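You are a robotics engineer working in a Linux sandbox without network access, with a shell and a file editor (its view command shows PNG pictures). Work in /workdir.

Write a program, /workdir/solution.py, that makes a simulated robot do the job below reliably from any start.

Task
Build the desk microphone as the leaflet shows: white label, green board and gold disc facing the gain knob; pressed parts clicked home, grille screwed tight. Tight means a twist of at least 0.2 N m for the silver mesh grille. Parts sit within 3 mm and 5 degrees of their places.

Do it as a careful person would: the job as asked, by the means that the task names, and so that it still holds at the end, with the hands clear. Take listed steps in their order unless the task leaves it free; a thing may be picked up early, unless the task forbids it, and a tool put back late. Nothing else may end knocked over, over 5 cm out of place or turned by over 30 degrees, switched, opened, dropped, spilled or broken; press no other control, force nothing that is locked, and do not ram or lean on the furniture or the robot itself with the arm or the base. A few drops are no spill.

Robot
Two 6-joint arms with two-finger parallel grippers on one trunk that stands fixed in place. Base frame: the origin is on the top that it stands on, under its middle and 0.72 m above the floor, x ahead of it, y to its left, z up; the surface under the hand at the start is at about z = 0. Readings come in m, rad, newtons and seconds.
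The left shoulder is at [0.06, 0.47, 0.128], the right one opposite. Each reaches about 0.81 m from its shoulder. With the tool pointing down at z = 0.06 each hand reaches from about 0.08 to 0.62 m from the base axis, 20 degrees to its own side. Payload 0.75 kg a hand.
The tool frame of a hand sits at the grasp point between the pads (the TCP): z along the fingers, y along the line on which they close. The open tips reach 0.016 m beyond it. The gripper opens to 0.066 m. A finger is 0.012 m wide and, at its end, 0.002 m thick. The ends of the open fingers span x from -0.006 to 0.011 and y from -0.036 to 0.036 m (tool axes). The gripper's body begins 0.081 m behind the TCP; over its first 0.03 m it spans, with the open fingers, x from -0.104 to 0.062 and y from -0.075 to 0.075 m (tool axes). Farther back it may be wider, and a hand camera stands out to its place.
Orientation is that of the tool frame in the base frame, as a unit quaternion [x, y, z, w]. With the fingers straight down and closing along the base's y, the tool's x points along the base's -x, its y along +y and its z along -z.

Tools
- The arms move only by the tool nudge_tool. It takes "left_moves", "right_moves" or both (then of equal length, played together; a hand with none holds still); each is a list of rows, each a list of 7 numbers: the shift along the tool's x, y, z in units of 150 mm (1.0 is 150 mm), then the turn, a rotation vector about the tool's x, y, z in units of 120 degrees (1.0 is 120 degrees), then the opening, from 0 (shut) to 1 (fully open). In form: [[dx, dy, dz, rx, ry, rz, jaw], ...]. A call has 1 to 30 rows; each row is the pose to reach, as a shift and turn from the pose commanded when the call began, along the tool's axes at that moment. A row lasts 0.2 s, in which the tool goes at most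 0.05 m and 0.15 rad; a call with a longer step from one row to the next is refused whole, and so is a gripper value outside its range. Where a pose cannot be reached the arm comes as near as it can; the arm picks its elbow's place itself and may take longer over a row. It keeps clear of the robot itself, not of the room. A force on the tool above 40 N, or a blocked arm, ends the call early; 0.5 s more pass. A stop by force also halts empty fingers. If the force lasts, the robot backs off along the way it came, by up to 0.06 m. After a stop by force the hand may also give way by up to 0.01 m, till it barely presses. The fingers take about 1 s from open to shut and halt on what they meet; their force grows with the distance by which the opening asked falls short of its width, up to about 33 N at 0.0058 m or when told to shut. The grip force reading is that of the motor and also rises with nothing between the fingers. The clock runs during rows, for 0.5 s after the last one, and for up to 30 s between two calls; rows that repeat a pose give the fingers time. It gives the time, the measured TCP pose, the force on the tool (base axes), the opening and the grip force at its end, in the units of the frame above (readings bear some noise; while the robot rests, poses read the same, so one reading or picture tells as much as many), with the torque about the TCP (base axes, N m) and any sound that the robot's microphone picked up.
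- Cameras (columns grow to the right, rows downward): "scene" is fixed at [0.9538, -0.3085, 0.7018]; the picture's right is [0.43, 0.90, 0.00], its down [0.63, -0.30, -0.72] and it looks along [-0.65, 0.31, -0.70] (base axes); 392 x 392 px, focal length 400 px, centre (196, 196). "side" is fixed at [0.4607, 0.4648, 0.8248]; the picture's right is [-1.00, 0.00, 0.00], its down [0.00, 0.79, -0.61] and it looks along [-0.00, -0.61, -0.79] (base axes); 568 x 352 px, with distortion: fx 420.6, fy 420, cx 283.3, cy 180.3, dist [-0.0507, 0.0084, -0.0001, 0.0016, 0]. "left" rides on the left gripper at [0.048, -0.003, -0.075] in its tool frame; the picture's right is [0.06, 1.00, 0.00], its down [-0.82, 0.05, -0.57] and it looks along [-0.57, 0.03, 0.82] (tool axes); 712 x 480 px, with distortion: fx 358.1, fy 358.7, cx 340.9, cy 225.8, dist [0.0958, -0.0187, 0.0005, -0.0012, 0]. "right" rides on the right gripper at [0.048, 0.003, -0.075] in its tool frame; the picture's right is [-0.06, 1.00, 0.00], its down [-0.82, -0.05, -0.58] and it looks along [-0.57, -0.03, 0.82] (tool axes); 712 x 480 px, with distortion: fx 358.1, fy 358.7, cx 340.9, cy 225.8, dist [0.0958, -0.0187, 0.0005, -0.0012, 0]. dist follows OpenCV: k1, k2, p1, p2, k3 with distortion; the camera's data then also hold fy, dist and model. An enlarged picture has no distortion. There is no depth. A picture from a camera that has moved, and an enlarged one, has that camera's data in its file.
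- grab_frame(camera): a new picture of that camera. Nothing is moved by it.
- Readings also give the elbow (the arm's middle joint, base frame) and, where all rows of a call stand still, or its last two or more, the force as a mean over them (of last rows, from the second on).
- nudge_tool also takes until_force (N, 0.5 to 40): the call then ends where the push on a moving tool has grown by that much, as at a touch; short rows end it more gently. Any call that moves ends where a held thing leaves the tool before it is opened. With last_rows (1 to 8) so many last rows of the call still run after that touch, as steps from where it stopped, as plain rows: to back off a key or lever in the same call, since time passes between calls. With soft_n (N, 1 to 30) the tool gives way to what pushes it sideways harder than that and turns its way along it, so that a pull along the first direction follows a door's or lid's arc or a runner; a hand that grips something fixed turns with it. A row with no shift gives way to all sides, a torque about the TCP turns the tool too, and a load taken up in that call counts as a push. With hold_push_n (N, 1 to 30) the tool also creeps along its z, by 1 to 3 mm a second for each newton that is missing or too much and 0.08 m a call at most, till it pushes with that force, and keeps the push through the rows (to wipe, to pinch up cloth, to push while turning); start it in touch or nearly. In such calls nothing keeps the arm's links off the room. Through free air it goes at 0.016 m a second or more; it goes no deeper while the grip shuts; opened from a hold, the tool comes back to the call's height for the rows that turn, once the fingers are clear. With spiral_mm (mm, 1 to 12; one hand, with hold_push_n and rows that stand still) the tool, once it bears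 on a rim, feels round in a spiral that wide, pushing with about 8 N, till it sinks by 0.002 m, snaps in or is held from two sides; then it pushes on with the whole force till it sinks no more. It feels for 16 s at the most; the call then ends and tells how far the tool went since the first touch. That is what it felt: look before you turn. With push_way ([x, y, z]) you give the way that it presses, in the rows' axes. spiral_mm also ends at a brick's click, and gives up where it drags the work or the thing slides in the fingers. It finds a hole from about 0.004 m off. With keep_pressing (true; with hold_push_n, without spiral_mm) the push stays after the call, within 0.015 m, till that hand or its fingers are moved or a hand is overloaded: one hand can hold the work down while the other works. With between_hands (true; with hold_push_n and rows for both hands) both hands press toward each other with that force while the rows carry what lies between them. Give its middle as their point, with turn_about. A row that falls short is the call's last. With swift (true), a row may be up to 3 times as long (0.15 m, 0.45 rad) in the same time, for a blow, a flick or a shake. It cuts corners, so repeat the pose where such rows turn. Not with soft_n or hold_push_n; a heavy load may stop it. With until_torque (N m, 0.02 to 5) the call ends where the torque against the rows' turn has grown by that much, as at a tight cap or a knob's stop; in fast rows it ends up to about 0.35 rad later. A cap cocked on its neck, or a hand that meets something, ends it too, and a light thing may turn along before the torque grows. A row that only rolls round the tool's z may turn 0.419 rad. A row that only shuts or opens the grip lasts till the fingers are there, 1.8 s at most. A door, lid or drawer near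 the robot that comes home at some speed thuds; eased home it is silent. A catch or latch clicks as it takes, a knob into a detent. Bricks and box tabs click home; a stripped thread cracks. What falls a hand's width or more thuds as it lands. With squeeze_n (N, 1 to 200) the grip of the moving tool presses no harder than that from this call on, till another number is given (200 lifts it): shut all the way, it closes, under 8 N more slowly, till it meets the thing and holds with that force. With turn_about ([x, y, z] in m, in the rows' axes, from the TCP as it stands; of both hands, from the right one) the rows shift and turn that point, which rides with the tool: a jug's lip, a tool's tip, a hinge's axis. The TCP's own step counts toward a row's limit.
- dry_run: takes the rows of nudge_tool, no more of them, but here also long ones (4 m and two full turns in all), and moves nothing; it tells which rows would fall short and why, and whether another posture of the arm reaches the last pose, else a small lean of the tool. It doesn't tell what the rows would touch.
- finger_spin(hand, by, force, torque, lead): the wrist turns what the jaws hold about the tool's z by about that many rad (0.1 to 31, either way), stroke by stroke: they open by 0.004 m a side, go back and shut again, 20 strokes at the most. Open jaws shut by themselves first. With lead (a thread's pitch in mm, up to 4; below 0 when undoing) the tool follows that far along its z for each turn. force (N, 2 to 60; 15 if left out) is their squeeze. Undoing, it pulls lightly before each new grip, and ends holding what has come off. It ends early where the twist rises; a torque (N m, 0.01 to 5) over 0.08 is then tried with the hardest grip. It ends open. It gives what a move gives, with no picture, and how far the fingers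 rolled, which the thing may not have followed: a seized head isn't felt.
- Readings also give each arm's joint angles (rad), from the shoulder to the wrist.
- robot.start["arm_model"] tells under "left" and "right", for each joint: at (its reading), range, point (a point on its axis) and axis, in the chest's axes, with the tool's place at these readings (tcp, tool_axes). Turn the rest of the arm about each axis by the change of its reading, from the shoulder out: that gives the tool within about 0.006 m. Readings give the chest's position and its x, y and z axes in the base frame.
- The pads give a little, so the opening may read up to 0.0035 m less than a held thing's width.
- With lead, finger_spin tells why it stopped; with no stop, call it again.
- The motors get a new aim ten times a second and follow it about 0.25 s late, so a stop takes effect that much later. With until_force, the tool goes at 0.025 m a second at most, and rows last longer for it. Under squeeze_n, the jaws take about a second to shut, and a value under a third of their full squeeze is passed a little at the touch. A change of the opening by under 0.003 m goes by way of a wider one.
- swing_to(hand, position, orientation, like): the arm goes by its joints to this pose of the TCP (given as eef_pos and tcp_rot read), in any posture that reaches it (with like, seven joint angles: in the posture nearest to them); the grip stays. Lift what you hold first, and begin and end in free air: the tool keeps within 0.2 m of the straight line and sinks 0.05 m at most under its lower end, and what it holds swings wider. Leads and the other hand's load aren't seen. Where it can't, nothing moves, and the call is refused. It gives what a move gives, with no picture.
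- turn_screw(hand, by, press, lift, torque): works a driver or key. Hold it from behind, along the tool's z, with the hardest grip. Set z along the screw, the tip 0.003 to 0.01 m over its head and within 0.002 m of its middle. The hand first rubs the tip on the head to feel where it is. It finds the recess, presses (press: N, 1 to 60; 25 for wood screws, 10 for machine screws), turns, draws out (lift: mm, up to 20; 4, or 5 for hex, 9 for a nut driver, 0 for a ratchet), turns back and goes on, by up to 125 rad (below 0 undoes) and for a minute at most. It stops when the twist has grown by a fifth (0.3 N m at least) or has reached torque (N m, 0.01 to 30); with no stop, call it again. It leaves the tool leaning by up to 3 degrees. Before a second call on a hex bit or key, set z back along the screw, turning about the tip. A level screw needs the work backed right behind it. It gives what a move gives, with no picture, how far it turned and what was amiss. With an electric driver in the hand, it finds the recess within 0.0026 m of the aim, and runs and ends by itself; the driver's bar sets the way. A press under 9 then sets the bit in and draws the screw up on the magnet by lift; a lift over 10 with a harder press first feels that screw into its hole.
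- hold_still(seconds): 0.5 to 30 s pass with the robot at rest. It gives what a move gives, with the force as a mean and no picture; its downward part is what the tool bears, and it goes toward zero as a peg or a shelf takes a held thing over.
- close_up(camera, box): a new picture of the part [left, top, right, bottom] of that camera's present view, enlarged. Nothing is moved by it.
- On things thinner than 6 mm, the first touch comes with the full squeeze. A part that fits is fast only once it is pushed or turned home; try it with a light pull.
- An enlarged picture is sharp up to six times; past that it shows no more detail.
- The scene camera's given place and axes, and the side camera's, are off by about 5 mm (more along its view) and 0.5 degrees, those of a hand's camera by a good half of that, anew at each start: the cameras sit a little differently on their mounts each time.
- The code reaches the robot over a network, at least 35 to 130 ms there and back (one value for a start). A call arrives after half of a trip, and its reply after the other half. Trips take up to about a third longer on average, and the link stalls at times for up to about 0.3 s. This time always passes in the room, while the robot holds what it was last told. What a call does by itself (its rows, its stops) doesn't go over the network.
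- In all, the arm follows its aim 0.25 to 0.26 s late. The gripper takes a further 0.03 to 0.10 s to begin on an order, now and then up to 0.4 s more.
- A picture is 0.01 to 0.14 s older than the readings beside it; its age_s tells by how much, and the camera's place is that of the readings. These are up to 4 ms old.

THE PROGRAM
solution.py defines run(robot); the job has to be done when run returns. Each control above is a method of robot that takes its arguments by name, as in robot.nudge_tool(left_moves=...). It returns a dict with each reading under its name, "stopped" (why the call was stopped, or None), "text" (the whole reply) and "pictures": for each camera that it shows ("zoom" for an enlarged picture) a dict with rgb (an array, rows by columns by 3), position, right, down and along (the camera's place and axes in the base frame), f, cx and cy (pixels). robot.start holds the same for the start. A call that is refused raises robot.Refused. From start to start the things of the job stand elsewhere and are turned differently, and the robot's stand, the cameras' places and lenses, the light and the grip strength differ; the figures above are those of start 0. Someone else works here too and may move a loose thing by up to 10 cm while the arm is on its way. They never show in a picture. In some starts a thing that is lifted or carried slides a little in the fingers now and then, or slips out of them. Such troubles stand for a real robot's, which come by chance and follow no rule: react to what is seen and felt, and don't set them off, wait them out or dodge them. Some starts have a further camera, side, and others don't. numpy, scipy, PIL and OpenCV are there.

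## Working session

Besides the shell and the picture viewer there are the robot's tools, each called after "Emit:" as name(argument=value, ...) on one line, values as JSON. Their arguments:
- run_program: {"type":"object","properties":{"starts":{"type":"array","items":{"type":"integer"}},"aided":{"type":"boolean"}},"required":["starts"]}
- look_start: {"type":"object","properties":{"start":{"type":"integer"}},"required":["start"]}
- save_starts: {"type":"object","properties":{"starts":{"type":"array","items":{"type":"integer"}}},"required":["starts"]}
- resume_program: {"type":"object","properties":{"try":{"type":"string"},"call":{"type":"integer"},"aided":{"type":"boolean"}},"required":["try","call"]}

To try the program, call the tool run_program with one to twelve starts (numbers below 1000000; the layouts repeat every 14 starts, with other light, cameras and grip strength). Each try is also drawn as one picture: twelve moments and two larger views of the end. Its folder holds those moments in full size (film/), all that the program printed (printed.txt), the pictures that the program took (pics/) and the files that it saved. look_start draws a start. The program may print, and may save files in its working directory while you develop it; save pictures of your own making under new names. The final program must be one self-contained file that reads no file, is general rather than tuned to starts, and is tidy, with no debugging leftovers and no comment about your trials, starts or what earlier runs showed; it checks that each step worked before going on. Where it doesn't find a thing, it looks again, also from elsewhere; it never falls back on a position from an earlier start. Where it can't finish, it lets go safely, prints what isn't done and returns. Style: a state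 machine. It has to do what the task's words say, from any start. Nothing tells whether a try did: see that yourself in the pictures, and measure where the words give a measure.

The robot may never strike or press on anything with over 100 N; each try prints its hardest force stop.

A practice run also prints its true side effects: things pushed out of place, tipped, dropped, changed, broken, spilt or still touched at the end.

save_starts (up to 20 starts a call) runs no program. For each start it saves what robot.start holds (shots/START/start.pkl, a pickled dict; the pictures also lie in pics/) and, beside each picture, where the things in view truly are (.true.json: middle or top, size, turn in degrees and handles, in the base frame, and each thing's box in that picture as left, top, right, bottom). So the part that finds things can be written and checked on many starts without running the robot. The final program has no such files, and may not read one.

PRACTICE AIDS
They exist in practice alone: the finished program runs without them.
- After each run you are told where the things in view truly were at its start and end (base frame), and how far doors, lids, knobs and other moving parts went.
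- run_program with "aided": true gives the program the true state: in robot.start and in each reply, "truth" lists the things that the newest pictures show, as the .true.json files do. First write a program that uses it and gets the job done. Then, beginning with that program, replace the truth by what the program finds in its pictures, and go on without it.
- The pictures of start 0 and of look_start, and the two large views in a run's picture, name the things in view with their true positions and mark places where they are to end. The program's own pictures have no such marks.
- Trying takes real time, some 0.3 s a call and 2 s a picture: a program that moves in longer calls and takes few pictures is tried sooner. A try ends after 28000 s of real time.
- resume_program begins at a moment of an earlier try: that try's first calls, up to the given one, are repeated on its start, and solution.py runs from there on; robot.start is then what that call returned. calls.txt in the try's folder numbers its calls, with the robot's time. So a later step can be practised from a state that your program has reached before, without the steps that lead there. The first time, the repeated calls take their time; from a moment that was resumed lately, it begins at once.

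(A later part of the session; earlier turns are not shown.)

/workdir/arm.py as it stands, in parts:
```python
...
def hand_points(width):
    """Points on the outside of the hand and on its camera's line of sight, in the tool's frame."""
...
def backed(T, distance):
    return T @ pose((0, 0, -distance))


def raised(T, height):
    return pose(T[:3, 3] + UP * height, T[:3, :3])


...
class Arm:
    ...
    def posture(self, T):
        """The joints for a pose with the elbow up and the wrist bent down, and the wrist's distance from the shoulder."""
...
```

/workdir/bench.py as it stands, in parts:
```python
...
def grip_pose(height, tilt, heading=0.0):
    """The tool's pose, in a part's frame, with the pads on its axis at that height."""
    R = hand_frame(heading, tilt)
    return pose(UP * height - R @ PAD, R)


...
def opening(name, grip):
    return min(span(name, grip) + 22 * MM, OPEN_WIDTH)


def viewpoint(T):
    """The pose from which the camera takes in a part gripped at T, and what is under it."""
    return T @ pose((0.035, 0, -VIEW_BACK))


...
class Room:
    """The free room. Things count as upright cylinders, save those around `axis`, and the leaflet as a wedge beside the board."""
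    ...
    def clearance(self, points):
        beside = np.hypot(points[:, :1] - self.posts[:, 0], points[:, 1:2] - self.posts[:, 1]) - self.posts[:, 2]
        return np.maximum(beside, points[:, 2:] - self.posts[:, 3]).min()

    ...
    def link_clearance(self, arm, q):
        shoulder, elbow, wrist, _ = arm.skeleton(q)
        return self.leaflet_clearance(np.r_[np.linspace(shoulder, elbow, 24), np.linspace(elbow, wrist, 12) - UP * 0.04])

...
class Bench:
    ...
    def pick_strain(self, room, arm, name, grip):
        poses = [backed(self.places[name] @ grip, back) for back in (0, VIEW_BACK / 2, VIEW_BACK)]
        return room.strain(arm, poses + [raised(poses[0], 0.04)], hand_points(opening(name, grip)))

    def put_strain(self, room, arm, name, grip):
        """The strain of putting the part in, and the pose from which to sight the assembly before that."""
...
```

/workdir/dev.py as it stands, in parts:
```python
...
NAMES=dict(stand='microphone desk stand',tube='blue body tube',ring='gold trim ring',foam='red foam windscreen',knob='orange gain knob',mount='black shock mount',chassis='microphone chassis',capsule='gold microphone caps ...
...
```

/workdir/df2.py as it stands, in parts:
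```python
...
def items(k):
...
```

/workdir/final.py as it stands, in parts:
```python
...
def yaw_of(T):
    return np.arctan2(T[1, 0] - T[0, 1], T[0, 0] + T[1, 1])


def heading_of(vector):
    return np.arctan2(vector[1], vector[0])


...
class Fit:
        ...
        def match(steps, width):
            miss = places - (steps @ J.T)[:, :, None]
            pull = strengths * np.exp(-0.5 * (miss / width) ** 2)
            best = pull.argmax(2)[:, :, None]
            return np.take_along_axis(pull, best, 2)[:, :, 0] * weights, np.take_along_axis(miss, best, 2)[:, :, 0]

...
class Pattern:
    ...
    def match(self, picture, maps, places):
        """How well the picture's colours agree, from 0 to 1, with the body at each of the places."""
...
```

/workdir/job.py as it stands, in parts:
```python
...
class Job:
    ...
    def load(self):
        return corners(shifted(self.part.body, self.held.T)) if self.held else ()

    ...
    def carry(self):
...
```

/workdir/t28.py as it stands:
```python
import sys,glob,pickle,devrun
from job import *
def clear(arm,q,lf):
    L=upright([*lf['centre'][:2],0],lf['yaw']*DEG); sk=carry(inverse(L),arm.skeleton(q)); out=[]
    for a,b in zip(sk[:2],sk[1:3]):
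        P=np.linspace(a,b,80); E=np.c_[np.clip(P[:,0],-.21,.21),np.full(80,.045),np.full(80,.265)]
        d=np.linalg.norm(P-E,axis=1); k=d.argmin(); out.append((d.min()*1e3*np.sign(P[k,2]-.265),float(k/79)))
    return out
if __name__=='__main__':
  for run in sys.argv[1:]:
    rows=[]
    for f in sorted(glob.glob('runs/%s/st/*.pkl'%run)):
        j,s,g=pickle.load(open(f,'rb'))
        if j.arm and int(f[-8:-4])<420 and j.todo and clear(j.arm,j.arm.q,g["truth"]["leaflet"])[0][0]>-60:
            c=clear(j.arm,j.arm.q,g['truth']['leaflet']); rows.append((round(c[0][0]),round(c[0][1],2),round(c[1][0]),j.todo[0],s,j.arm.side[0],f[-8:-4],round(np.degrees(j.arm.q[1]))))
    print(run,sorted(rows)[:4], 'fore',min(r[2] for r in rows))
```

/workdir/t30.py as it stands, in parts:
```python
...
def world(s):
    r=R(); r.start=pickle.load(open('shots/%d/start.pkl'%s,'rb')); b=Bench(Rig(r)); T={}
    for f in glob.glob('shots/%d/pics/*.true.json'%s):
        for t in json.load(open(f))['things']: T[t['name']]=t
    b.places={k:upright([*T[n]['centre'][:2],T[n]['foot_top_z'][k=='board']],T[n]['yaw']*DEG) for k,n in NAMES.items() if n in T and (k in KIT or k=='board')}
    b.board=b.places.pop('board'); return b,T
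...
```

```bash
cd /workdir && for s in 12 24; do awk '/STATE screw/,/STATE inspect/' runs/034_start$s/log.txt | grep -v STATE | cut -c1-200 | head -24; echo; done
```

```text
    323 discover s0.63 n655 d 1.2 0.7 -1.5 -0.1 0.2 -0.0
    325 follow_up s0.67 n672 d -1.2 -0.2 0.5 -0.1 -0.1 -0.0
    327 follow_up s0.58 n716 d -0.1 -0.6 0.3 0.1 -0.0 0.0
    331 follow_up s0.58 n695 d -0.1 0.0 -0.1 -0.0 0.0 -0.0
   #332 rows 2 [363.8 -57.1 193.3] q [54.3 31.4 51.  -1.6 95.3  3.9] F [-1.2, -1.8, -2.1] M [0.19, -0.17, 0.05] w65.9 g [0.369, -0.064, 0.191] 84.0 0 s 134.0 0
   #333 rows 3 [363.7 -57.  193.3] q [54.3 31.4 51.  -1.6 95.3  3.9] F [-1.0, -1.8, -0.9] M [0.13, -0.14, 0.06] w65.9 g [0.369, -0.064, 0.191] 84.0 0 s 134.0 0
   #334 rows 20 [363.5 -55.9 194. ] q [  54.3   31.9   50.    -1.4   96.  -115.9] F [2.7, 2.7, 2.4] M [0.03, -0.01, -0.03] w65.9 g [0.369, -0.064, 0.191] 84.0 0 s 134.0 0
   #335 rows 3 [363.6 -56.3 193.9] q [  54.3   31.9   50.    -1.4   96.1 -116.1] F [-4.9, -6.6, 0.4] M [0.39, -0.23, 0.02] w46.0 g [0.369, -0.063, 0.191] 84.0 0 s 134.0 0
   #336 rows 30 [366.8 -55.7 193.3] q [54.1 31.6 50.6 -1.6 94.9  3.3] F [7.3, 8.6, 6.4] M [-0.09, 0.2, 0.11] w46.0 g [0.368, -0.065, 0.19] -36.0 0 s 134.0 0
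   #337 rows 30 [366.7 -59.5 192.6] q [ 53.9  31.4  51.2  -1.7  95.1 122.7] F [2.3, 1.8, 6.5] M [-0.04, -0.06, 0.06] w46.0 g [0.369, -0.064, 0.19] -155.0 0 s 134.0 0
   #338 rows 2 [366.7 -59.8 192.7] q [ 53.9  31.3  51.2  -1.7  95.1 122.7] F [-4.8, -7.6, -0.3] M [0.34, -0.36, 0.03] w46.0 g [0.369, -0.064, 0.19] -155.0 0 s 134.0 0
   #339 rows 3 [366.6 -60.2 192.6] q [ 53.9  31.4  51.2  -1.7  95.4 122.7] F [-4.4, -7.3, -4.7] M [0.14, -0.18, -0.01] w65.9 g [0.369, -0.064, 0.19] -155.0 0 s 134.0 0
   #340 rows 19 [363.7 -55.8 192.4] q [ 54.3  31.6  50.8  -1.5  95.3 -14.8] F [-7.1, -10.8, -4.9] M [0.09, -0.19, -0.03] w65.9 g [0.369, -0.064, 0.19] -155.0 0 s 134.0 0
   #341 rows 17 [363.8 -55.5 192.6] q [  54.4   31.6   50.7   -1.5   95.3 -116.4] F [2.3, 2.5, 1.1] M [0.04, -0.08, -0.03] w65.9 g [0.369, -0.064, 0.19] -155.0 0 s 134.0 0
   #342 rows 3 [363.8 -57.2 192.6] q [  54.3   31.5   51.    -1.6   95.3 -116.5] F [7.6, 10.0, 9.5] M [-0.38, 0.28, -0.03] w45.6 g [0.369, -0.064, 0.19] -155.0 0 s 134.0 0
   #343 rows 30 [366.1 -57.1 192.7] q [54.1 31.5 50.9 -1.6 95.1  3.2] F [0.4, 0.2, 1.2] M [0.11, 0.29, 0.04] w45.6 g [0.368, -0.066, 0.19] 85.0 1 s 133.0 0
   #344 rows 30 [367.  -60.5 192.1] q [ 53.8  31.5  51.1  -1.7  95.4 123. ] F [4.1, 5.2, 7.4] M [0.1, 0.21, 0.08] w45.6 g [0.369, -0.065, 0.189] -34.0 0 s 133.0 0
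   #345 rows 2 [367.  -61.  192.1] q [ 53.7  31.4  51.2  -1.7  95.4 123.1] F [-8.0, -10.0, -3.7] M [0.51, -0.44, -0.02] w45.6 g [0.369, -0.066, 0.189] -35.0 0 s 133.0 0
   #346 rows 3 [367.4 -61.5 192.1] q [ 53.7  31.4  51.2  -1.8  95.6 123.1] F [1.3, 2.6, 0.4] M [0.03, 0.06, -0.01] w65.5 g [0.369, -0.066, 0.189] -35.0 0 s 133.0 0
   #347 rows 19 [364.9 -56.4 194. ] q [ 54.2  31.6  50.6  -1.4  95.3 -14.1] F [-8.6, -12.3, -6.3] M [0.23, -0.05, 0.0] w65.5 g [0.369, -0.066, 0.189] -35.0 0 s 133.0 0
   #348 rows 17 [365.2 -56.5 191.9] q [  54.2   31.6   50.9   -1.6   95.  -115.9] F [7.9, 11.7, 5.0] M [-0.08, 0.16, -0.04] w65.5 g [0.369, -0.066, 0.189] -35.0 0 s 133.0 0
   #349 rows 3 [364.2 -58.6 192. ] q [  54.1   31.6   51.    -1.6   95.6 -115.9] F [-3.4, -4.2, 0.9] M [0.09, -0.02, -0.02] w46.0 g [0.369, -0.065, 0.189] -35.0 0 s 133.0 0
   #350 rows 30 [366.5 -58.4 191.3] q [53.9 31.8 50.7 -1.6 95.5  3.8] F [-1.2, -4.0, 0.2] M [0.14, 0.21, 0.08] w45.6 g [0.368, -0.067, 0.189] -155.0 0 s 132.0 0
   #351 rows 30 [367.1 -61.  190.8] q [ 53.8  31.7  51.   -1.7  95.8 123.9] F [-2.2, -3.9, 4.0] M [0.18, 0.13, 0.07] w45.6 g [0.369, -0.066, 0.189] 85.0 0 s 132.0 0

    365 discover s0.58 n683 d 0.8 -1.3 -1.2 0.3 0.1 0.0
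    367 follow_up s0.63 n676 d -0.2 0.5 1.1 -0.1 -0.2 0.0
    369 follow_up s0.58 n724 d -0.5 0.2 0.4 0.0 0.0 0.0
    375 follow_up s0.57 n697 d -0.1 -0.1 -0.1 -0.0 -0.0 -0.0
   #376 rows 2 [291.9   9.4 194.6] q [62.5 34.1 46.   2.2 99.2  1.6] F [0.0, -0.6, 0.2] M [-0.14, -0.12, 0.04] w66.0 g [0.295, 0.008, 0.191] -54.0 0 s 44.0 0
   #377 rows 3 [291.9   9.4 194.6] q [62.5 34.1 46.   2.2 99.2  1.6] F [0.3, 0.4, -0.5] M [-0.15, -0.13, 0.01] w66.0 g [0.295, 0.008, 0.191] -54.0 0 s 44.0 0
   #378 rows 20 [290.6  10.5 195.6] q [ 62.4  33.9  46.3   2.3  99.4 121.4] F [-6.3, 13.0, -6.6] M [-0.18, -0.04, -0.01] w66.0 g [0.295, 0.008, 0.191] -54.0 0 s 44.0 0
   #379 rows 3 [293.3   9.8 195.7] q [ 62.3  33.9  46.2   2.3  98.8 121.3] F [-4.0, 7.5, -1.5] M [-0.38, -0.32, 0.02] w45.8 g [0.295, 0.009, 0.191] -52.0 0 s 44.0 0
   #380 rows 30 [292.5   7.9 195.7] q [62.4 33.9 46.2  2.4 98.5  1.9] F [0.9, -2.0, 1.7] M [-0.05, 0.05, 0.06] w45.8 g [0.294, 0.01, 0.191] -171.0 0 s 44.0 0
   #381 rows 30 [290.7   8.6 194.7] q [  62.5   33.7   46.8    2.4   98.4 -117.7] F [1.7, -1.8, 6.3] M [-0.21, -0.01, 0.09] w45.8 g [0.294, 0.009, 0.19] 69.0 0 s 44.0 0
   #382 rows 2 [290.7   8.7 194.7] q [  62.5   33.7   46.8    2.4   98.4 -117.7] F [-6.8, 12.0, -1.9] M [-0.39, -0.22, 0.07] w45.8 g [0.294, 0.009, 0.19] 69.0 0 s 44.0 0
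   #383 rows 3 [291.2   8.  194.4] q [  62.5   33.7   46.9    2.4   98.1 -117.7] F [4.7, -9.9, 5.0] M [0.17, 0.13, -0.04] w65.8 g [0.295, 0.009, 0.19] 69.0 0 s 44.0 0
   #384 rows 19 [293.8  11.4 193.8] q [62.1 34.  46.5  2.2 99.  20. ] F [-1.7, 3.3, -1.7] M [-0.02, 0.06, -0.01] w65.8 g [0.295, 0.009, 0.19] 69.0 0 s 44.0 0
   #385 rows 17 [293.7  11.6 194.2] q [ 62.1  34.   46.4   2.2  99.1 121.5] F [-1.6, 2.3, -2.0] M [-0.04, -0.07, 0.0] w65.8 g [0.295, 0.009, 0.19] 69.0 0 s 44.0 0
   #386 rows 3 [293.3  10.6 194. ] q [ 62.2  34.   46.4   2.2  98.9 121.6] F [-1.6, 3.1, 0.0] M [-0.3, -0.17, 0.01] w45.3 g [0.294, 0.009, 0.19] 69.0 0 s 44.0 0
   #387 rows 30 [292.7   7.9 193.4] q [62.4 33.8 46.8  2.3 98.   2.3] F [1.0, -3.1, 1.7] M [-0.2, -0.05, 0.05] w45.3 g [0.294, 0.01, 0.19] -50.0 0 s 44.0 0
   #388 rows 30 [289.7   9.2 192.9] q [  62.6   33.8   46.9    2.3   98.6 -117.1] F [-5.0, 8.6, -0.4] M [-0.75, -0.08, 0.1] w45.3 g [0.294, 0.01, 0.189] -170.0 0 s 44.0 0
   #389 rows 2 [289.8   9.1 192.9] q [  62.6   33.8   46.8    2.3   98.6 -117.2] F [1.9, -1.1, 1.0] M [-0.22, -0.04, 0.0] w45.3 g [0.294, 0.01, 0.189] -170.0 0 s 44.0 0
   #390 rows 3 [289.8   9.2 192.8] q [  62.6   33.8   46.9    2.3   98.6 -117.2] F [0.6, -1.8, 1.0] M [0.04, -0.04, 0.0] w66.0 g [0.294, 0.01, 0.189] -170.0 0 s 44.0 0
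   #391 rows 19 [292.3   9.8 194. ] q [62.4 34.1 46.2  2.1 99.  20.1] F [-5.8, 9.2, -3.7] M [-0.17, -0.16, -0.01] w66.0 g [0.294, 0.01, 0.189] -170.0 0 s 44.0 0
   #392 rows 17 [292.1   9.4 193.7] q [ 62.4  34.1  46.2   2.1  98.9 121.8] F [0.2, 0.5, 0.9] M [-0.02, -0.1, 0.01] w66.0 g [0.294, 0.01, 0.189] -170.0 0 s 44.0 0
   #393 rows 3 [291.9   9.4 193.6] q [ 62.5  34.1  46.2   2.1  98.9 121.8] F [1.4, -2.7, 0.4] M [-0.11, -0.13, -0.01] w46.0 g [0.294, 0.01, 0.189] -170.0 0 s 44.0 0
   #394 rows 30 [291.6   9.7 193.6] q [62.5 33.9 46.6  2.1 98.8  2.4] F [-0.2, 1.5, -0.6] M [-0.31, 0.05, 0.04] w46.0 g [0.294, 0.01, 0.189] 70.0 0 s 44.0 0
   #395 rows 30 [291.6   9.8 193.4] q [  62.4   33.9   46.8    2.2   98.7 -117. ] F [-0.9, 1.7, 0.2] M [-0.47, -0.06, 0.06] w46.0 g [0.294, 0.01, 0.189] -49.0 0 s 44.0 0
```

```bash
cd /workdir && cat > t32.py <<'EOF'
import sys,re,glob,pickle,devrun
from dev import NAMES
for d in sys.argv[1:]:
    part=state=None; D={}
    for l in open(d+'/log.txt'):
        m=re.match(r"\d+ t\d+ STATE (\w+) \[(.*)\]",l)
        if m: state,part=m.group(1),m.group(2).strip("'"); continue
        if part not in('mount','chassis','capsule'): continue
        e=D.setdefault(part,dict(m=0,h=0,rel=0,ins=0,disc=0,d2=0))
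        m=re.match(r"\s+(\d+) (\w+) s([\d.]+) n(\d+) d (.*)",l)
        if m:
            y=float(m.group(5).split()[5])
            if m.group(2)=='measure': e['m']+=y
            if m.group(2)=='sight_on_stand': e['ins']=y
            if m.group(2)=='discover' and state=='carry': e['disc']=y
            if m.group(2)=='discover' and state=='inspect': e['d2']=y
        m=re.match(r"  REL (.*) c\d",l)
        if m: e['rel']=float(m.group(1).split()[5])
    out=[]
    for f in sorted(glob.glob(d+'/st/*.pkl')):
        j,s,g=pickle.load(open(f,'rb'))
        if j.todo[:1]==['grille']: t=g['truth']; break
    for p,e in D.items(): out.append('%s disc%5.1f drift%5.1f rel%5.1f insp%5.1f true%3.0f'%(p[:3],e['disc'],e['m'],e['rel'],e['ins'],t[NAMES[p]]['yaw']-t[NAMES['stand']]['yaw']))
    print(d[5:].ljust(12),' | '.join(out))
EOF
python3 t32.py runs/030_* runs/034_*
```

```text
030_start16  mou disc  0.8 drift  0.8 rel -1.1 insp -0.3 true  1 | cha disc -0.6 drift  0.0 rel  0.1 insp  0.1 true  0 | cap disc  0.0 drift -2.6 rel -0.1 insp -2.5 true -3
030_start18  mou disc  0.8 drift -0.1 rel -0.3 insp -0.1 true  1 | cha disc  0.1 drift  0.0 rel  0.0 insp -0.7 true  1 | cap disc -0.0 drift -1.7 rel  0.7 insp -0.8 true  0
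030_start20  mou disc -1.1 drift  0.0 rel  0.4 insp  0.3 true  0 | cha disc -0.1 drift  0.0 rel  0.1 insp -0.1 true -1 | cap disc  0.0 drift -0.5 rel  1.9 insp  1.4 true  3
030_start22  mou disc -0.4 drift  0.7 rel -0.4 insp -0.0 true  1 | cha disc  0.5 drift  0.0 rel -0.1 insp -1.0 true  0 | cap disc -0.0 drift  0.3 rel -0.2 insp  0.1 true  0
030_start24  mou disc  0.2 drift  0.2 rel  0.4 insp  0.2 true  1 | cha disc -1.3 drift  0.0 rel  0.2 insp -0.4 true -1 | cap disc  0.0 drift  0.0 rel  0.0 insp  0.0 true  1
030_start25  mou disc -0.1 drift  0.0 rel -0.3 insp -0.1 true  1 | cha disc -0.4 drift  0.0 rel -0.3 insp -1.1 true -1 | cap disc -0.0 drift  0.0 rel -0.1 insp  0.1 true -1
034_start12  mou disc  1.0 drift  0.7 rel -0.6 insp -0.2 true  0 | cha disc -0.2 drift  0.0 rel  0.2 insp  0.1 true  0 | cap disc -0.0 drift  0.0 rel -0.2 insp -0.2 true  0
034_start15  mou disc  0.2 drift  0.0 rel -0.5 insp -0.4 true  0 | cha disc -0.5 drift  0.0 rel -0.4 insp  0.9 true  0 | cap disc -0.0 drift  0.6 rel -0.0 insp  0.5 true  0
034_start17  mou disc -0.2 drift -0.1 rel -0.1 insp  0.0 true  1 | cha disc -0.2 drift  0.0 rel  0.2 insp  0.1 true  0 | cap disc  0.0 drift  2.4 rel  0.4 insp  2.4 true  2
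034_start20  mou disc  0.0 drift  0.0 rel  0.1 insp -0.1 true  0 | cha disc -0.2 drift  0.0 rel -0.2 insp -0.4 true -1 | cap disc -0.0 drift  0.5 rel -0.0 insp  0.6 true  1
034_start21  mou disc  0.3 drift -0.1 rel -0.5 insp -0.3 true -1 | cha disc -0.4 drift  0.0 rel -0.1 insp  0.0 true -1 | cap disc  0.1 drift  1.4 rel  0.1 insp  1.4 true  1
034_start23  mou disc  0.1 drift -0.2 rel  0.4 insp -0.3 true  1 | cha disc -0.3 drift -0.9 rel  1.0 insp  1.5 true  1 | cap disc  0.0 drift  1.6 rel  0.1 insp  1.5 true  3
034_start24  mou disc  0.2 drift  0.1 rel  0.0 insp -0.0 true  0 | cha disc -0.2 drift  0.0 rel -0.0 insp  0.4 true  0 | cap disc -0.1 drift -5.5 rel  0.4 insp -4.6 true -4
034_start5   mou disc -0.0 drift  0.5 rel  1.6 insp  0.4 true  3 | cha disc -0.0 drift  0.0 rel  0.3 insp  0.2 true  1 | cap disc -0.1 drift -1.1 rel  0.0 insp -0.9 true  0
```

```bash
cd /workdir && time python3 t30.py; cat t31.py
```

```text
 0 kn r20 c11 | mo r20 c83 | ch r18 c86 | tu r32 c24 | ri l30 c99 | ca r15 c68 | gr r32 c50 | SCREW r0 r0.562 c52 | fo l40 c99
 2 kn r20 c14 | mo r20 c89 | ch r18 c97 | tu r32 c35 | ri l30 c99 | ca r15 c63 | gr r32 c45 | SCREW r0 r0.563 c53 | fo l40 c99
 4 kn r20 c11 | mo r20 c87 | ch r18 c89 | tu r32 c27 | ri l30 c99 | ca r15 c70 | gr r32 c52 | SCREW r0 r0.564 c53 | fo r40 c25
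 5 kn r20 c-4 | mo r20 c61 | ch r18 c76 | tu r32 c27 | ri l30 c99 | ca r25 c46 | gr r32 c21 | SCREW r0 r0.572 c25 | fo l40 c99
 8 kn r20 c 8 | mo r20 c75 | ch r18 c89 | tu r32 c38 | ri l30 c99 | ca r25 c61 | gr r32 c35 | SCREW r0 r0.566 c41 | fo l40 c99
11 kn r20 c14 | mo r20 c86 | ch r18 c98 | tu r32 c34 | ri l30 c99 | ca r25 c76 | gr r32 c49 | SCREW r0 r0.563 c51 | fo l40 c99
12 kn r20 c-7 | mo r20 c64 | ch r18 c74 | tu r32 c16 | ri l30 c99 | ca r25 c56 | gr r32 c31 | SCREW r0 r0.574 c25 | fo l40 c99
17 kn r20 c 6 | mo r20 c72 | ch r18 c88 | tu r32 c33 | ri l30 c99 | ca r25 c58 | gr r32 c33 | SCREW r0 r0.567 c37 | fo l40 c99
21 kn r20 c 7 | mo r20 c85 | ch r18 c95 | tu r32 c32 | ri l30 c99 | ca r25 c76 | gr r32 c49 | SCREW r0 r0.574 c42 | fo l40 c99
15 kn r36 c99 | mo l20 c47 | ch l18 c33 | tu r40 c99 | ri l22 c 2 | ca l15 c54 | gr l32 c26 | SCREW l0 r0.573 c22 | fo l32 c 9
 6 kn r20 c99 | mo l20 c34 | ch r18 c99 | tu r32 c99 | ri r30 c99 | ca l25 c87 | gr l32 c44 | SCREW r0 r0.588 c484 | fo l32 c31
10 kn r20 c99 | mo l20 c45 | ch r18 c99 | tu r32 c99 | ri r30 c99 | ca l15 c80 | gr l32 c56 | SCREW l0 r0.581 c29 | fo l32 c39
13 kn r20 c99 | mo r30 c99 | ch r18 c99 | tu r32 c99 | ri r30 c99 | ca l25 c99 | gr l32 c63 | SCREW r0 r0.569 c438 | fo l32 c45
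23 kn r20 c99 | mo l20 c46 | ch r18 c99 | tu r32 c99 | ri r30 c99 | ca l15 c82 | gr l32 c67 | SCREW l0 r0.580 c32 | fo l32 c48
from t30 import *
from t28 import clear
b,T=world(12); arm=b.rig.arms['right']; seat=b.places['stand']@KIT['knob'].seat; room=Room(b,seat[:3,3]); here=Room(b,b.places['knob'][:3,3])
for tilt in(20,28,36,44):
    row=[]
    for h in range(-90,91,15):
        g=grip_pose(.0075,tilt*DEG,heading_of(seat[:3,3]-arm.shoulder)-yaw_of(seat)+h*DEG); goal=seat@g; q=arm.posture(goal)[0]
        row.append('%4.1f/%3.0f/%3.0f'%(b.put_strain(room,arm,'knob',g)[0],clear(arm,q,T['leaflet'])[0][0],1e3*room.clearance(carry(goal,hand_points(.04)))))
    print(tilt,' '.join(row), 'pick %.1f'%min(b.pick_strain(here,arm,'knob',grip_pose(.0075,tilt*DEG,h*DEG)) for h in range(0,360,10)))
real	0m40.862s
user	0m40.847s
sys	0m0.068s
```

```bash
cd /workdir && cat > t31.py <<'EOF'
from t30 import *
from t28 import clear
def table(s,name,side,put,tilts):
    b,T=world(s); arm=b.rig.arms[side]
    for k in STEPS:
        if k==name: break
        b.seats[k]=KIT[k].seat; del b.places[k]
    at=b.places['stand']@KIT[name].seat if put else b.places[name]; room=Room(b,at[:3,3]); st=STEPS[name]
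    print(s,name,'put' if put else 'pick','strain/true link/envelope link/post at goal/post worst')
    for tilt in tilts:
        row=[]
        for h in range(-90,91,20):
            g=grip_pose(st.height*MM,tilt*DEG,heading_of(at[:3,3]-arm.shoulder)-yaw_of(at)+h*DEG); goal=at@g; q=arm.posture(goal)[0]; H=hand_points(opening(name,g))
            poses=[goal,raised(goal,st.gates[0]*MM+LEEWAY),viewpoint(goal)] if put else [backed(goal,k) for k in(0,.045,.09)]
            row.append('%4.1f/%3.0f/%3.0f/%3.0f/%3.0f'%(b.put_strain(room,arm,name,g)[0] if put else b.pick_strain(room,arm,name,g),max(-99,clear(arm,q,T['leaflet'])[0][0]),1e3*room.link_clearance(arm,q),1e3*room.clearance(carry(goal,H)),1e3*min(room.clearance(carry(X,H)) for X in poses)))
        print(tilt,' '.join(row))
table(15,'ring','left',0,(15,22,30,38)); table(12,'knob','right',1,(12,20,28,36)); table(15,'foam','left',0,(32,40))
EOF
python3 t31.py
```

```text
15 ring pick strain/true link/envelope link/post at goal/post worst
15  inf/-75/-57/  6/  6 29.9/-50/-39/  6/  6 20.1/-34/-27/  7/  7  inf/-24/-20/ -0/ -0  9.9/-18/-16/ 13/ 13  8.5/-19/-16/ 16/ 16  9.3/-24/-20/ 24/ 24 16.3/-35/-30/ 18/ 18 23.7/-52/-39/ 18/ 18  inf/-76/-57/ 25/ 14
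22  inf/-79/-57/ -4/ -4  inf/-44/-34/ -4/ -4  inf/-22/-20/  2/  2  inf/ -8/ -8/ -3/ -3  4.7/ -2/ -2/ 14/ 14  4.7/ -3/ -2/ 14/ 14  6.2/-10/ -8/ 20/  8 11.8/-24/-20/ 13/ 13 20.4/-47/-36/ 20/ 14  inf/-81/-58/ 14/  2
30  inf/-88/-57/-16/-16  inf/-41/-31/ -8/ -8  inf/-13/-13/ -4/ -4  inf/  5/  1/ -3/ -3  inf/ 13/  8/  2/  2  inf/ 12/  8/  2/  2  inf/  3/  1/  9/ -9  inf/-16/-13/  9/ -3  inf/-44/-34/ 12/ -6  inf/-90/-60/  4/ -3
38  inf/-99/-61/-18/-18  inf/-40/-32/-11/-11  inf/ -7/-10/ -9/ -9  inf/ 13/  7/ -1/ -1  inf/ 22/ 15/-10/-10  inf/ 21/ 15/ -9/ -9  inf/ 10/  7/ -1/-14  inf/-12/-10/  5/-18  inf/-44/-34/ -7/-21  inf/-99/-65/ -7/ -7
12 knob put strain/true link/envelope link/post at goal/post worst
12 20.0/-22/-20/  2/  2  inf/ -9/-13/ -4/ -4  inf/  2/ -4/  2/  2  inf/  9/  1/ 11/ 11  inf/ 12/  4/  7/  7  inf/ 12/  4/ 10/ 10  inf/  8/  1/  3/  3  inf/  0/ -4/ -2/ -2  inf/-10/-13/ -0/ -0 20.5/-23/-23/  4/  4
20 18.8/-25/-19/  4/  4  inf/ -3/ -8/ -6/ -6  inf/ 14/  4/ -1/ -1  inf/ 25/ 13/  7/  7  inf/ 31/ 17/  3/  3  inf/ 30/ 17/  6/  6  inf/ 24/ 13/ -1/ -1  inf/ 12/  4/ -5/ -5 14.5/ -6/ -9/  2/  2 21.9/-27/-26/  4/  4
28 23.2/-30/-25/  4/  4  inf/ -1/ -4/ -6/ -6  inf/ 22/  9/ -4/ -4  inf/ 37/ 20/  4/  4  inf/ 45/ 22/ -0/ -0  inf/ 44/ 24/  5/  5  inf/ 35/ 20/ -5/ -5  inf/ 19/  9/ -7/ -7 13.8/ -4/ -8/  3/  3 27.5/-33/-29/  5/  5
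36  inf/-38/-32/  4/  4  inf/  1/ -2/ -4/ -4  inf/ 27/ 13/ -2/ -2  inf/ 45/ 14/  0/  0  inf/ 54/ 21/ -3/ -3  inf/ 53/ 21/  3/  3  inf/ 43/ 22/ -4/ -4  inf/ 24/ 12/ -6/ -6 14.0/ -4/ -9/  3/  3  inf/-41/-33/  5/  5
15 foam pick strain/true link/envelope link/post at goal/post worst
32  inf/-99/-65/131/131 26.3/-53/-43/120/120  6.7/-18/-15/113/113  2.1/  2/ -2/107/107  1.3/ 10/  3/ 86/ 86  1.3/  8/  3/ 62/ 62  2.9/ -4/ -5/ 65/ 47 10.1/-26/-22/ 72/ 44 30.8/-61/-48/ 72/ 44  inf/-99/-70/ 60/ 55
40  inf/-99/-71/139/139 25.1/-51/-42/125/125  4.9/-11/-11/120/120  1.3/ 11/  5/107/107  3.8/ 20/ 10/ 86/ 86  3.8/ 17/ 10/ 56/ 56  1.9/  4/  1/ 56/ 31  8.0/-22/-18/ 59/ 16 29.8/-60/-47/ 56/ 16  inf/-99/-72/ 55/ 45
```

```bash
cd /workdir && awk '/STATE approach \[.tube/,/STATE put_back/' runs/034_start12/log.txt | cut -c1-150 | head -40; echo; awk '/STATE approach \[.tube/,/STATE put_back/' runs/030_start24/log.txt | cut -c1-150 | head -30; echo; grep -n "SLID mount" -B8 -A3 runs/034_start15/log.txt | cut -c1-150; grep -n "SLID tube -1.6\|SLID ring" -B5 -A1 runs/030_start24/log.txt | cut -c1-150
```

```text
149 t175 STATE approach ['tube'] right
    151 discover s0.77 n403 d -0.3 1.4 -0.4 0.1 0.1 0.0
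151 t181 STATE grasp ['tube'] right
    153 follow_up s0.79 n484 d -0.3 0.5 -0.0 0.1 -0.0 0.0
    155 follow_up s0.72 n501 d 0.0 -0.2 -0.2 -0.0 -0.0 -0.0
    157 follow_up s0.68 n493 d -0.1 -0.3 0.1 -0.0 0.1 0.0
    160 refit_held s0.19 n489 d 0.1 0.3 -0.7 0.2 0.6 -0.0
    160 refit_held s0.26 n469 d -0.3 -0.3 -9.0 -3.0 2.2 0.0
    161 find_slid s0.27 n423 d -0.4 -0.1 -8.8 -2.7 2.2 0.1
    161 find_slid s0.28 n427 d -1.7 -2.0 0.9 -10.1 9.2 -0.1
    161 find_slid s0.73 n363 d -0.1 0.7 -10.8 0.8 0.0 0.0
    161 find_slid s0.73 n363 d 0.0 0.7 -4.8 0.8 0.0 0.0
    161 find_slid s0.73 n363 d 0.1 0.8 1.2 0.8 0.0 0.0
    161 find_slid s0.73 n363 d 0.2 0.8 7.2 0.8 0.0 0.0
    161 find_slid s0.73 n363 d 0.2 0.9 13.2 0.8 0.0 0.0
    161 find_slid s0.21 n287 d 0.9 2.2 -0.4 2.3 -1.1 -0.1
  SLID tube -0.7 -> 22.1 lean 1.0
161 t190 STATE carry ['tube'] right
  SETBACK the body tube has slid in the fingers
161 t190 STATE put_back ['tube'] right
171 t207 STATE approach ['tube'] right
    173 discover s0.78 n418 d 1.3 1.0 -0.2 0.1 0.0 -0.0
173 t209 STATE grasp ['tube'] right
    175 follow_up s0.75 n487 d -0.1 -0.2 -0.1 -0.0 -0.0 0.0
    177 follow_up s0.71 n504 d -0.3 0.2 -0.0 0.1 0.0 0.0
    180 follow_up s0.69 n493 d -0.1 0.1 0.3 -0.0 0.0 0.0
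    183 refit_held s0.72 n491 d 0.6 0.0 0.0 0.2 -0.1 -0.0
    183 refit_held s0.72 n491 d 0.6 0.0 0.0 0.2 -0.1 -0.0
183 t220 STATE carry ['tube'] right
    185 refit_held s0.72 n493 d -0.0 -0.0 -0.0 -0.0 -0.0 0.0
    186 discover s0.67 n495 d 0.6 0.1 0.3 0.0 0.0 0.4
    188 refit_held s0.71 n478 d -0.0 0.0 -0.0 -0.0 0.0 0.0
    188 measure s0.58 n72 d -0.5 0.8 -0.5 0.0 -0.1 0.1
  REL -0.5 2.9 74.8 -0.5 -0.4 0.0 c0 F [-4. -4. -3.] w 0.046 true z 74 xy [-1.  4.] tilt 1
188 t229 STATE align ['tube'] right
    191 refit_held s0.68 n475 d -0.0 -0.0 -0.0 -0.0 0.0 -0.0
    191 measure s0.57 n79 d 0.0 -0.0 0.1 -0.0 0.1 -0.2
  REL 0.6 0.8 75.4 -1.2 0.1 0.0 c0 F [-1. -2. -1.] w 0.046 true z 75 xy [-0.  1.] tilt 1
191 t232 STATE enter ['tube'] right
    193 refit_held s0.71 n476 d -0.1 -0.3 0.0 -1.2 0.5 -0.0

191 t222 STATE approach ['tube'] right
    194 discover s0.73 n419 d 0.7 -1.2 -0.6 0.3 -0.3 -0.0
194 t232 STATE grasp ['tube'] right
    196 follow_up s0.72 n478 d -0.0 0.0 0.1 -0.0 -0.0 0.0
    198 follow_up s0.65 n488 d 0.1 0.1 -0.0 -0.1 0.0 -0.0
    202 follow_up s0.66 n495 d 0.0 0.1 0.2 -0.0 -0.0 -0.0
    205 refit_held s0.65 n495 d -0.7 0.5 -0.3 -0.1 0.0 0.0
    205 refit_held s0.65 n495 d -0.7 0.5 -0.3 -0.1 0.0 0.0
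205 t243 STATE carry ['tube'] right
    208 refit_held s0.14 n472 d 1.7 -0.0 -1.3 -0.1 0.1 0.0
    208 refit_held s0.20 n435 d 1.8 -0.3 -10.5 -0.9 -0.1 0.0
    209 find_slid s0.14 n419 d -2.3 3.2 -0.6 0.8 6.1 0.6
    209 find_slid s0.37 n281 d -6.0 -3.3 1.6 -10.2 11.1 1.3
    209 find_slid s0.37 n279 d -6.0 -3.3 7.6 -10.2 11.1 1.8
    209 find_slid s0.67 n305 d 3.0 5.8 -13.2 -0.4 0.0 -0.0
    209 find_slid s0.67 n305 d 3.0 5.9 -7.2 -0.4 0.0 -0.0
    209 find_slid s0.67 n305 d 3.0 5.9 -1.2 -0.4 0.0 -0.1
    209 find_slid s0.67 n305 d 3.0 5.9 4.8 -0.4 0.0 -0.1
    209 find_slid s0.67 n305 d 3.0 6.0 10.8 -0.4 0.0 -0.1
  SLID tube -0.6 -> 30.5 lean 0.1
  SETBACK the body tube has slid in the fingers
209 t253 STATE put_back ['tube'] right
220 t276 STATE approach ['tube'] right
    222 discover s0.75 n419 d 0.4 0.9 -0.6 0.2 -0.2 -0.0
222 t279 STATE grasp ['tube'] right
    224 follow_up s0.71 n477 d 0.1 0.1 0.1 -0.1 0.0 0.0
    226 follow_up s0.65 n485 d -0.0 -0.1 0.3 -0.1 -0.0 -0.0
    230 follow_up s0.68 n497 d 0.0 0.0 0.3 -0.1 -0.0 -0.0
    233 refit_held s0.66 n497 d 0.5 0.2 -0.5 -0.1 -0.0 -0.0
    233 refit_held s0.66 n497 d 0.5 0.2 -0.5 -0.1 -0.0 -0.0

54-    69 follow_up s0.71 n992 d 0.2 0.1 -0.2 0.0 -0.0 -0.0
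55-    74 follow_up s0.70 n949 d -0.2 -0.0 0.3 0.0 0.0 -0.1
56-    77 refit_held s0.70 n916 d 0.2 0.6 -0.4 0.0 -0.1 0.1
57-    77 refit_held s0.70 n916 d 0.2 0.6 -0.4 0.0 -0.1 0.1
58-77 t101 STATE carry ['mount'] left
59-    79 refit_held s0.69 n868 d -0.2 0.3 -1.4 1.2 0.7 -1.7
60-    80 discover s0.78 n130 d 0.0 -1.8 -0.1 -0.2 0.0 0.2
61-    82 refit_held s0.69 n866 d 0.3 -0.6 -4.7 -1.9 -1.2 -1.0
62:  SLID mount 0.2 -> 4.9 lean 1.1
63-    82 measure s0.89 n106 d -0.1 -0.1 0.4 0.1 0.1 0.0
64-  REL 1.5 -1.9 12.1 -2.8 0.8 -0.8 c0 F [-3.  4. -2.] w 0.055 true z 10 xy [ 1. -1.] tilt 3
65-82 t109 STATE align ['mount'] left
225-    233 refit_held s0.66 n497 d 0.5 0.2 -0.5 -0.1 -0.0 -0.0
226-    233 refit_held s0.66 n497 d 0.5 0.2 -0.5 -0.1 -0.0 -0.0
227-233 t290 STATE carry ['tube'] right
228-    236 refit_held s0.23 n494 d -0.3 -0.5 -2.7 0.6 -0.3 -0.0
229-    236 refit_held s0.64 n466 d 0.3 0.6 -6.4 -4.3 2.0 -0.0
230:  SLID tube -1.6 -> 4.7 lean 4.9
231-    237 discover s0.54 n515 d -0.5 -0.3 0.1 -0.0 0.1 -1.3
--
274-    265 follow_up s0.68 n654 d -0.2 0.3 0.4 0.0 -0.0 0.0
275-    267 follow_up s0.65 n694 d -0.2 -0.0 -0.0 -0.0 0.0 0.0
276-    272 follow_up s0.66 n753 d -0.0 0.1 -0.1 -0.0 0.0 0.0
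277-    275 refit_held s0.29 n694 d 0.4 -0.8 -3.5 -1.4 0.6 0.0
278-    275 refit_held s0.71 n682 d 0.8 -0.2 -5.0 -2.9 0.5 -0.0
279:  SLID ring -0.3 -> 4.6 lean 3.1
280-275 t349 STATE carry ['ring'] right
```

```bash
cd /workdir && awk '/STATE approach \[.grille/,/STATE search/' runs/029_start0/log.txt | cut -c1-170 | head -40; echo; awk '/STATE approach \[.ring/,/STATE advance/' runs/029_start13/log.txt | cut -c1-170 | head -60
```

```text
312 t414 STATE approach ['grille'] right
    314 discover s0.53 n408 d -3.3 0.3 -2.6 0.2 0.0 0.1
314 t421 STATE grasp ['grille'] right
    316 follow_up s0.49 n502 d 0.2 -0.6 0.0 0.0 -0.0 -0.0
    318 follow_up s0.49 n503 d 0.1 -0.4 -0.0 -0.0 0.0 0.0
    322 follow_up s0.53 n478 d -0.1 0.2 0.3 0.1 -0.0 -0.0
    325 refit_held s0.55 n469 d 0.8 -0.2 0.1 0.1 0.0 0.0
    325 refit_held s0.55 n470 d 0.8 -0.2 0.1 0.1 0.0 0.0
325 t434 STATE carry ['grille'] right
    327 refit_held s0.14 n472 d 0.4 -1.4 -0.9 -0.6 -0.4 0.0
    327 refit_held s0.18 n474 d 0.4 -2.8 -0.8 -3.5 -2.1 0.2
  SETBACK the camera doesn't see how the mesh grille sits in the fingers
327 t440 STATE recover ['grille'] right
328 t442 STATE choose ['grille'] right
328 t442 STATE carry ['grille'] right
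    330 refit_held s0.14 n450 d -1.9 -0.1 -2.0 -1.4 0.1 -0.0
    330 refit_held s0.16 n464 d 0.8 -2.0 -2.2 -3.6 -1.3 0.0
  SETBACK the camera doesn't see how the mesh grille sits in the fingers
330 t444 STATE recover ['grille'] right
331 t447 STATE choose ['grille'] right
331 t447 STATE carry ['grille'] right
    333 refit_held s0.15 n455 d -2.0 -0.2 -1.5 -1.0 1.2 -0.0
    333 refit_held s0.16 n467 d 0.7 -2.1 -1.9 -2.8 -1.0 0.0
    334 discover s0.42 n403 d 1.3 0.1 2.7 -0.7 -0.6 -0.6
      SAID 335 heard: thud | stopped in row 12 (right hand): the held thing left the tool; the commanded pose is now the measured one
  SETBACK the right arm was stopped on its way
335 t453 STATE recover ['grille'] right
335 t453 STATE release ['grille'] right
338 t459 STATE inspect ['grille'] right
    340 discover s0.24 n450 d -1.7 2.5 -0.4 0.2 0.1 0.1
    341 discover s0.24 n346 d -1.6 2.6 -0.7 0.2 0.1 -0.2
  SETBACK the desk stand isn't where it was
341 t461 STATE recover ['grille'] right
341 t461 STATE choose ['grille'] right
341 t461 STATE search ['grille'] right

225 t317 STATE approach ['ring'] right
    227 discover s0.71 n520 d 0.7 -0.6 0.5 0.1 -0.0 -0.1
227 t323 STATE grasp ['ring'] right
    229 follow_up s0.69 n660 d 0.0 -0.3 -0.4 -0.0 0.0 0.0
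    231 follow_up s0.68 n716 d -0.2 -0.3 0.0 -0.0 0.0 0.0
    236 follow_up s0.66 n759 d 0.1 -0.1 0.1 0.0 -0.0 -0.0
    239 refit_held s0.77 n724 d 0.8 0.7 -0.3 0.1 0.0 -0.0
    239 refit_held s0.77 n724 d 0.8 0.7 -0.3 0.1 0.0 -0.0
239 t336 STATE carry ['ring'] right
    241 refit_held s0.11 n728 d -0.1 -0.2 -0.4 1.9 -0.5 0.0
    241 refit_held s0.74 n699 d -0.3 -0.6 -5.5 -3.1 1.6 -0.0
    242 discover s0.61 n547 d -1.5 -0.0 -0.0 -0.3 0.1 -0.1
    244 refit_held s0.76 n532 d 0.0 0.0 -0.0 0.1 -0.0 0.0
    244 measure s0.59 n291 d -0.1 0.5 -0.6 0.1 0.2 -0.0
  REL -0.1 0.5 28.4 -0.1 -1.3 0.0 c0 F [ 0. -0.  3.] w 0.0472 true z 28 xy [0. 0.] tilt 1
244 t345 STATE align ['ring'] right
    247 refit_held s0.76 n543 d -0.0 -0.0 -0.0 -0.0 0.0 0.0
    247 measure s0.56 n328 d 0.1 0.0 0.2 0.1 -0.0 0.0
  REL -1.9 0.8 27.0 0.4 -0.5 0.0 c0 F [-2. -0. -0.] w 0.0472 true z 27 xy [-2.  1.] tilt 1
    250 refit_held s0.76 n546 d 0.0 0.0 0.0 0.0 -0.0 -0.0
    250 measure s0.55 n328 d 0.0 0.1 -0.1 0.0 0.0 -0.0
  REL -1.7 0.5 27.0 0.4 -0.6 0.0 c0 F [-0. -1. -1.] w 0.0472 true z 27 xy [-1.  0.] tilt 1
    253 refit_held s0.77 n543 d -0.0 0.0 -0.0 0.0 0.0 0.0
    253 measure s0.57 n321 d 0.1 -0.1 -0.1 -0.0 0.0 0.0
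  REL -1.5 0.6 27.1 0.4 -0.6 0.0 c0 F [-0.  0.  1.] w 0.0472 true z 27 xy [-1.  0.] tilt 1
253 t354 STATE enter ['ring'] right
    255 refit_held s0.69 n442 d -0.0 -0.0 -0.0 -0.1 0.0 0.0
    255 measure s0.50 n339 d -0.2 -0.0 -0.1 -0.1 0.0 0.1
  REL 0.4 0.5 13.7 -0.2 0.6 0.0 c0 F [-2. -6. -0.] w 0.0472 true z 13 xy [1. 1.] tilt 1
255 t358 STATE press ['ring'] right
    257 refit_held s0.75 n416 d -0.0 -0.1 0.1 -0.0 0.0 0.0
    257 measure s0.56 n322 d 0.3 -0.4 0.1 0.5 -0.4 0.0
  REL -0.2 -0.2 7.0 -0.2 -0.4 0.0 c0 F [ 1. -2. -2.] w 0.0472 true z 7 xy [-1. -1.] tilt 1
    259 refit_held s0.69 n280 d 0.0 0.1 -0.1 -0.0 -0.0 0.0
    259 measure s0.52 n283 d 0.2 0.5 -0.2 -0.4 0.3 -0.0
  REL -0.6 -0.3 1.9 -0.2 -0.3 0.0 c0 F [-1. -3. -0.] w 0.0472 true z 2 xy [-1. -1.] tilt 0
    261 refit_held s0.63 n273 d 0.1 0.0 -0.1 0.1 -0.0 -0.0
    261 measure s0.55 n276 d 0.1 -0.2 0.2 -0.0 0.0 -0.0
  REL -0.7 -0.1 0.0 -0.1 0.0 0.0 c0 F [ 0. -1.  5.] w 0.0472 true z -0 xy [-1. -1.] tilt 0
261 t365 STATE release ['ring'] right
      TRUTH 264 gold trim ring [0.273, -0.016, 0.154] -> [0.267, -0.033, 0.18] yaw 34.0 33.0 tilt 2
264 t371 STATE inspect ['ring'] right
      TRUTH 265 gold trim ring [0.267, -0.033, 0.18] -> [0.241, -0.093, 0.209] yaw 33.0 34.0 tilt 2
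    266 discover s0.40 n852 d 0.8 1.2 -0.4 -0.2 0.2 0.9
    267 sight_on_stand s0.26 n361 d 0.0 -0.1 -0.0 0.0 -0.0 -0.0
    267 sight_on_stand s0.27 n278 d -0.0 -0.2 -9.5 0.6 -0.3 -0.0
267 t374 STATE advance ['ring'] right
```

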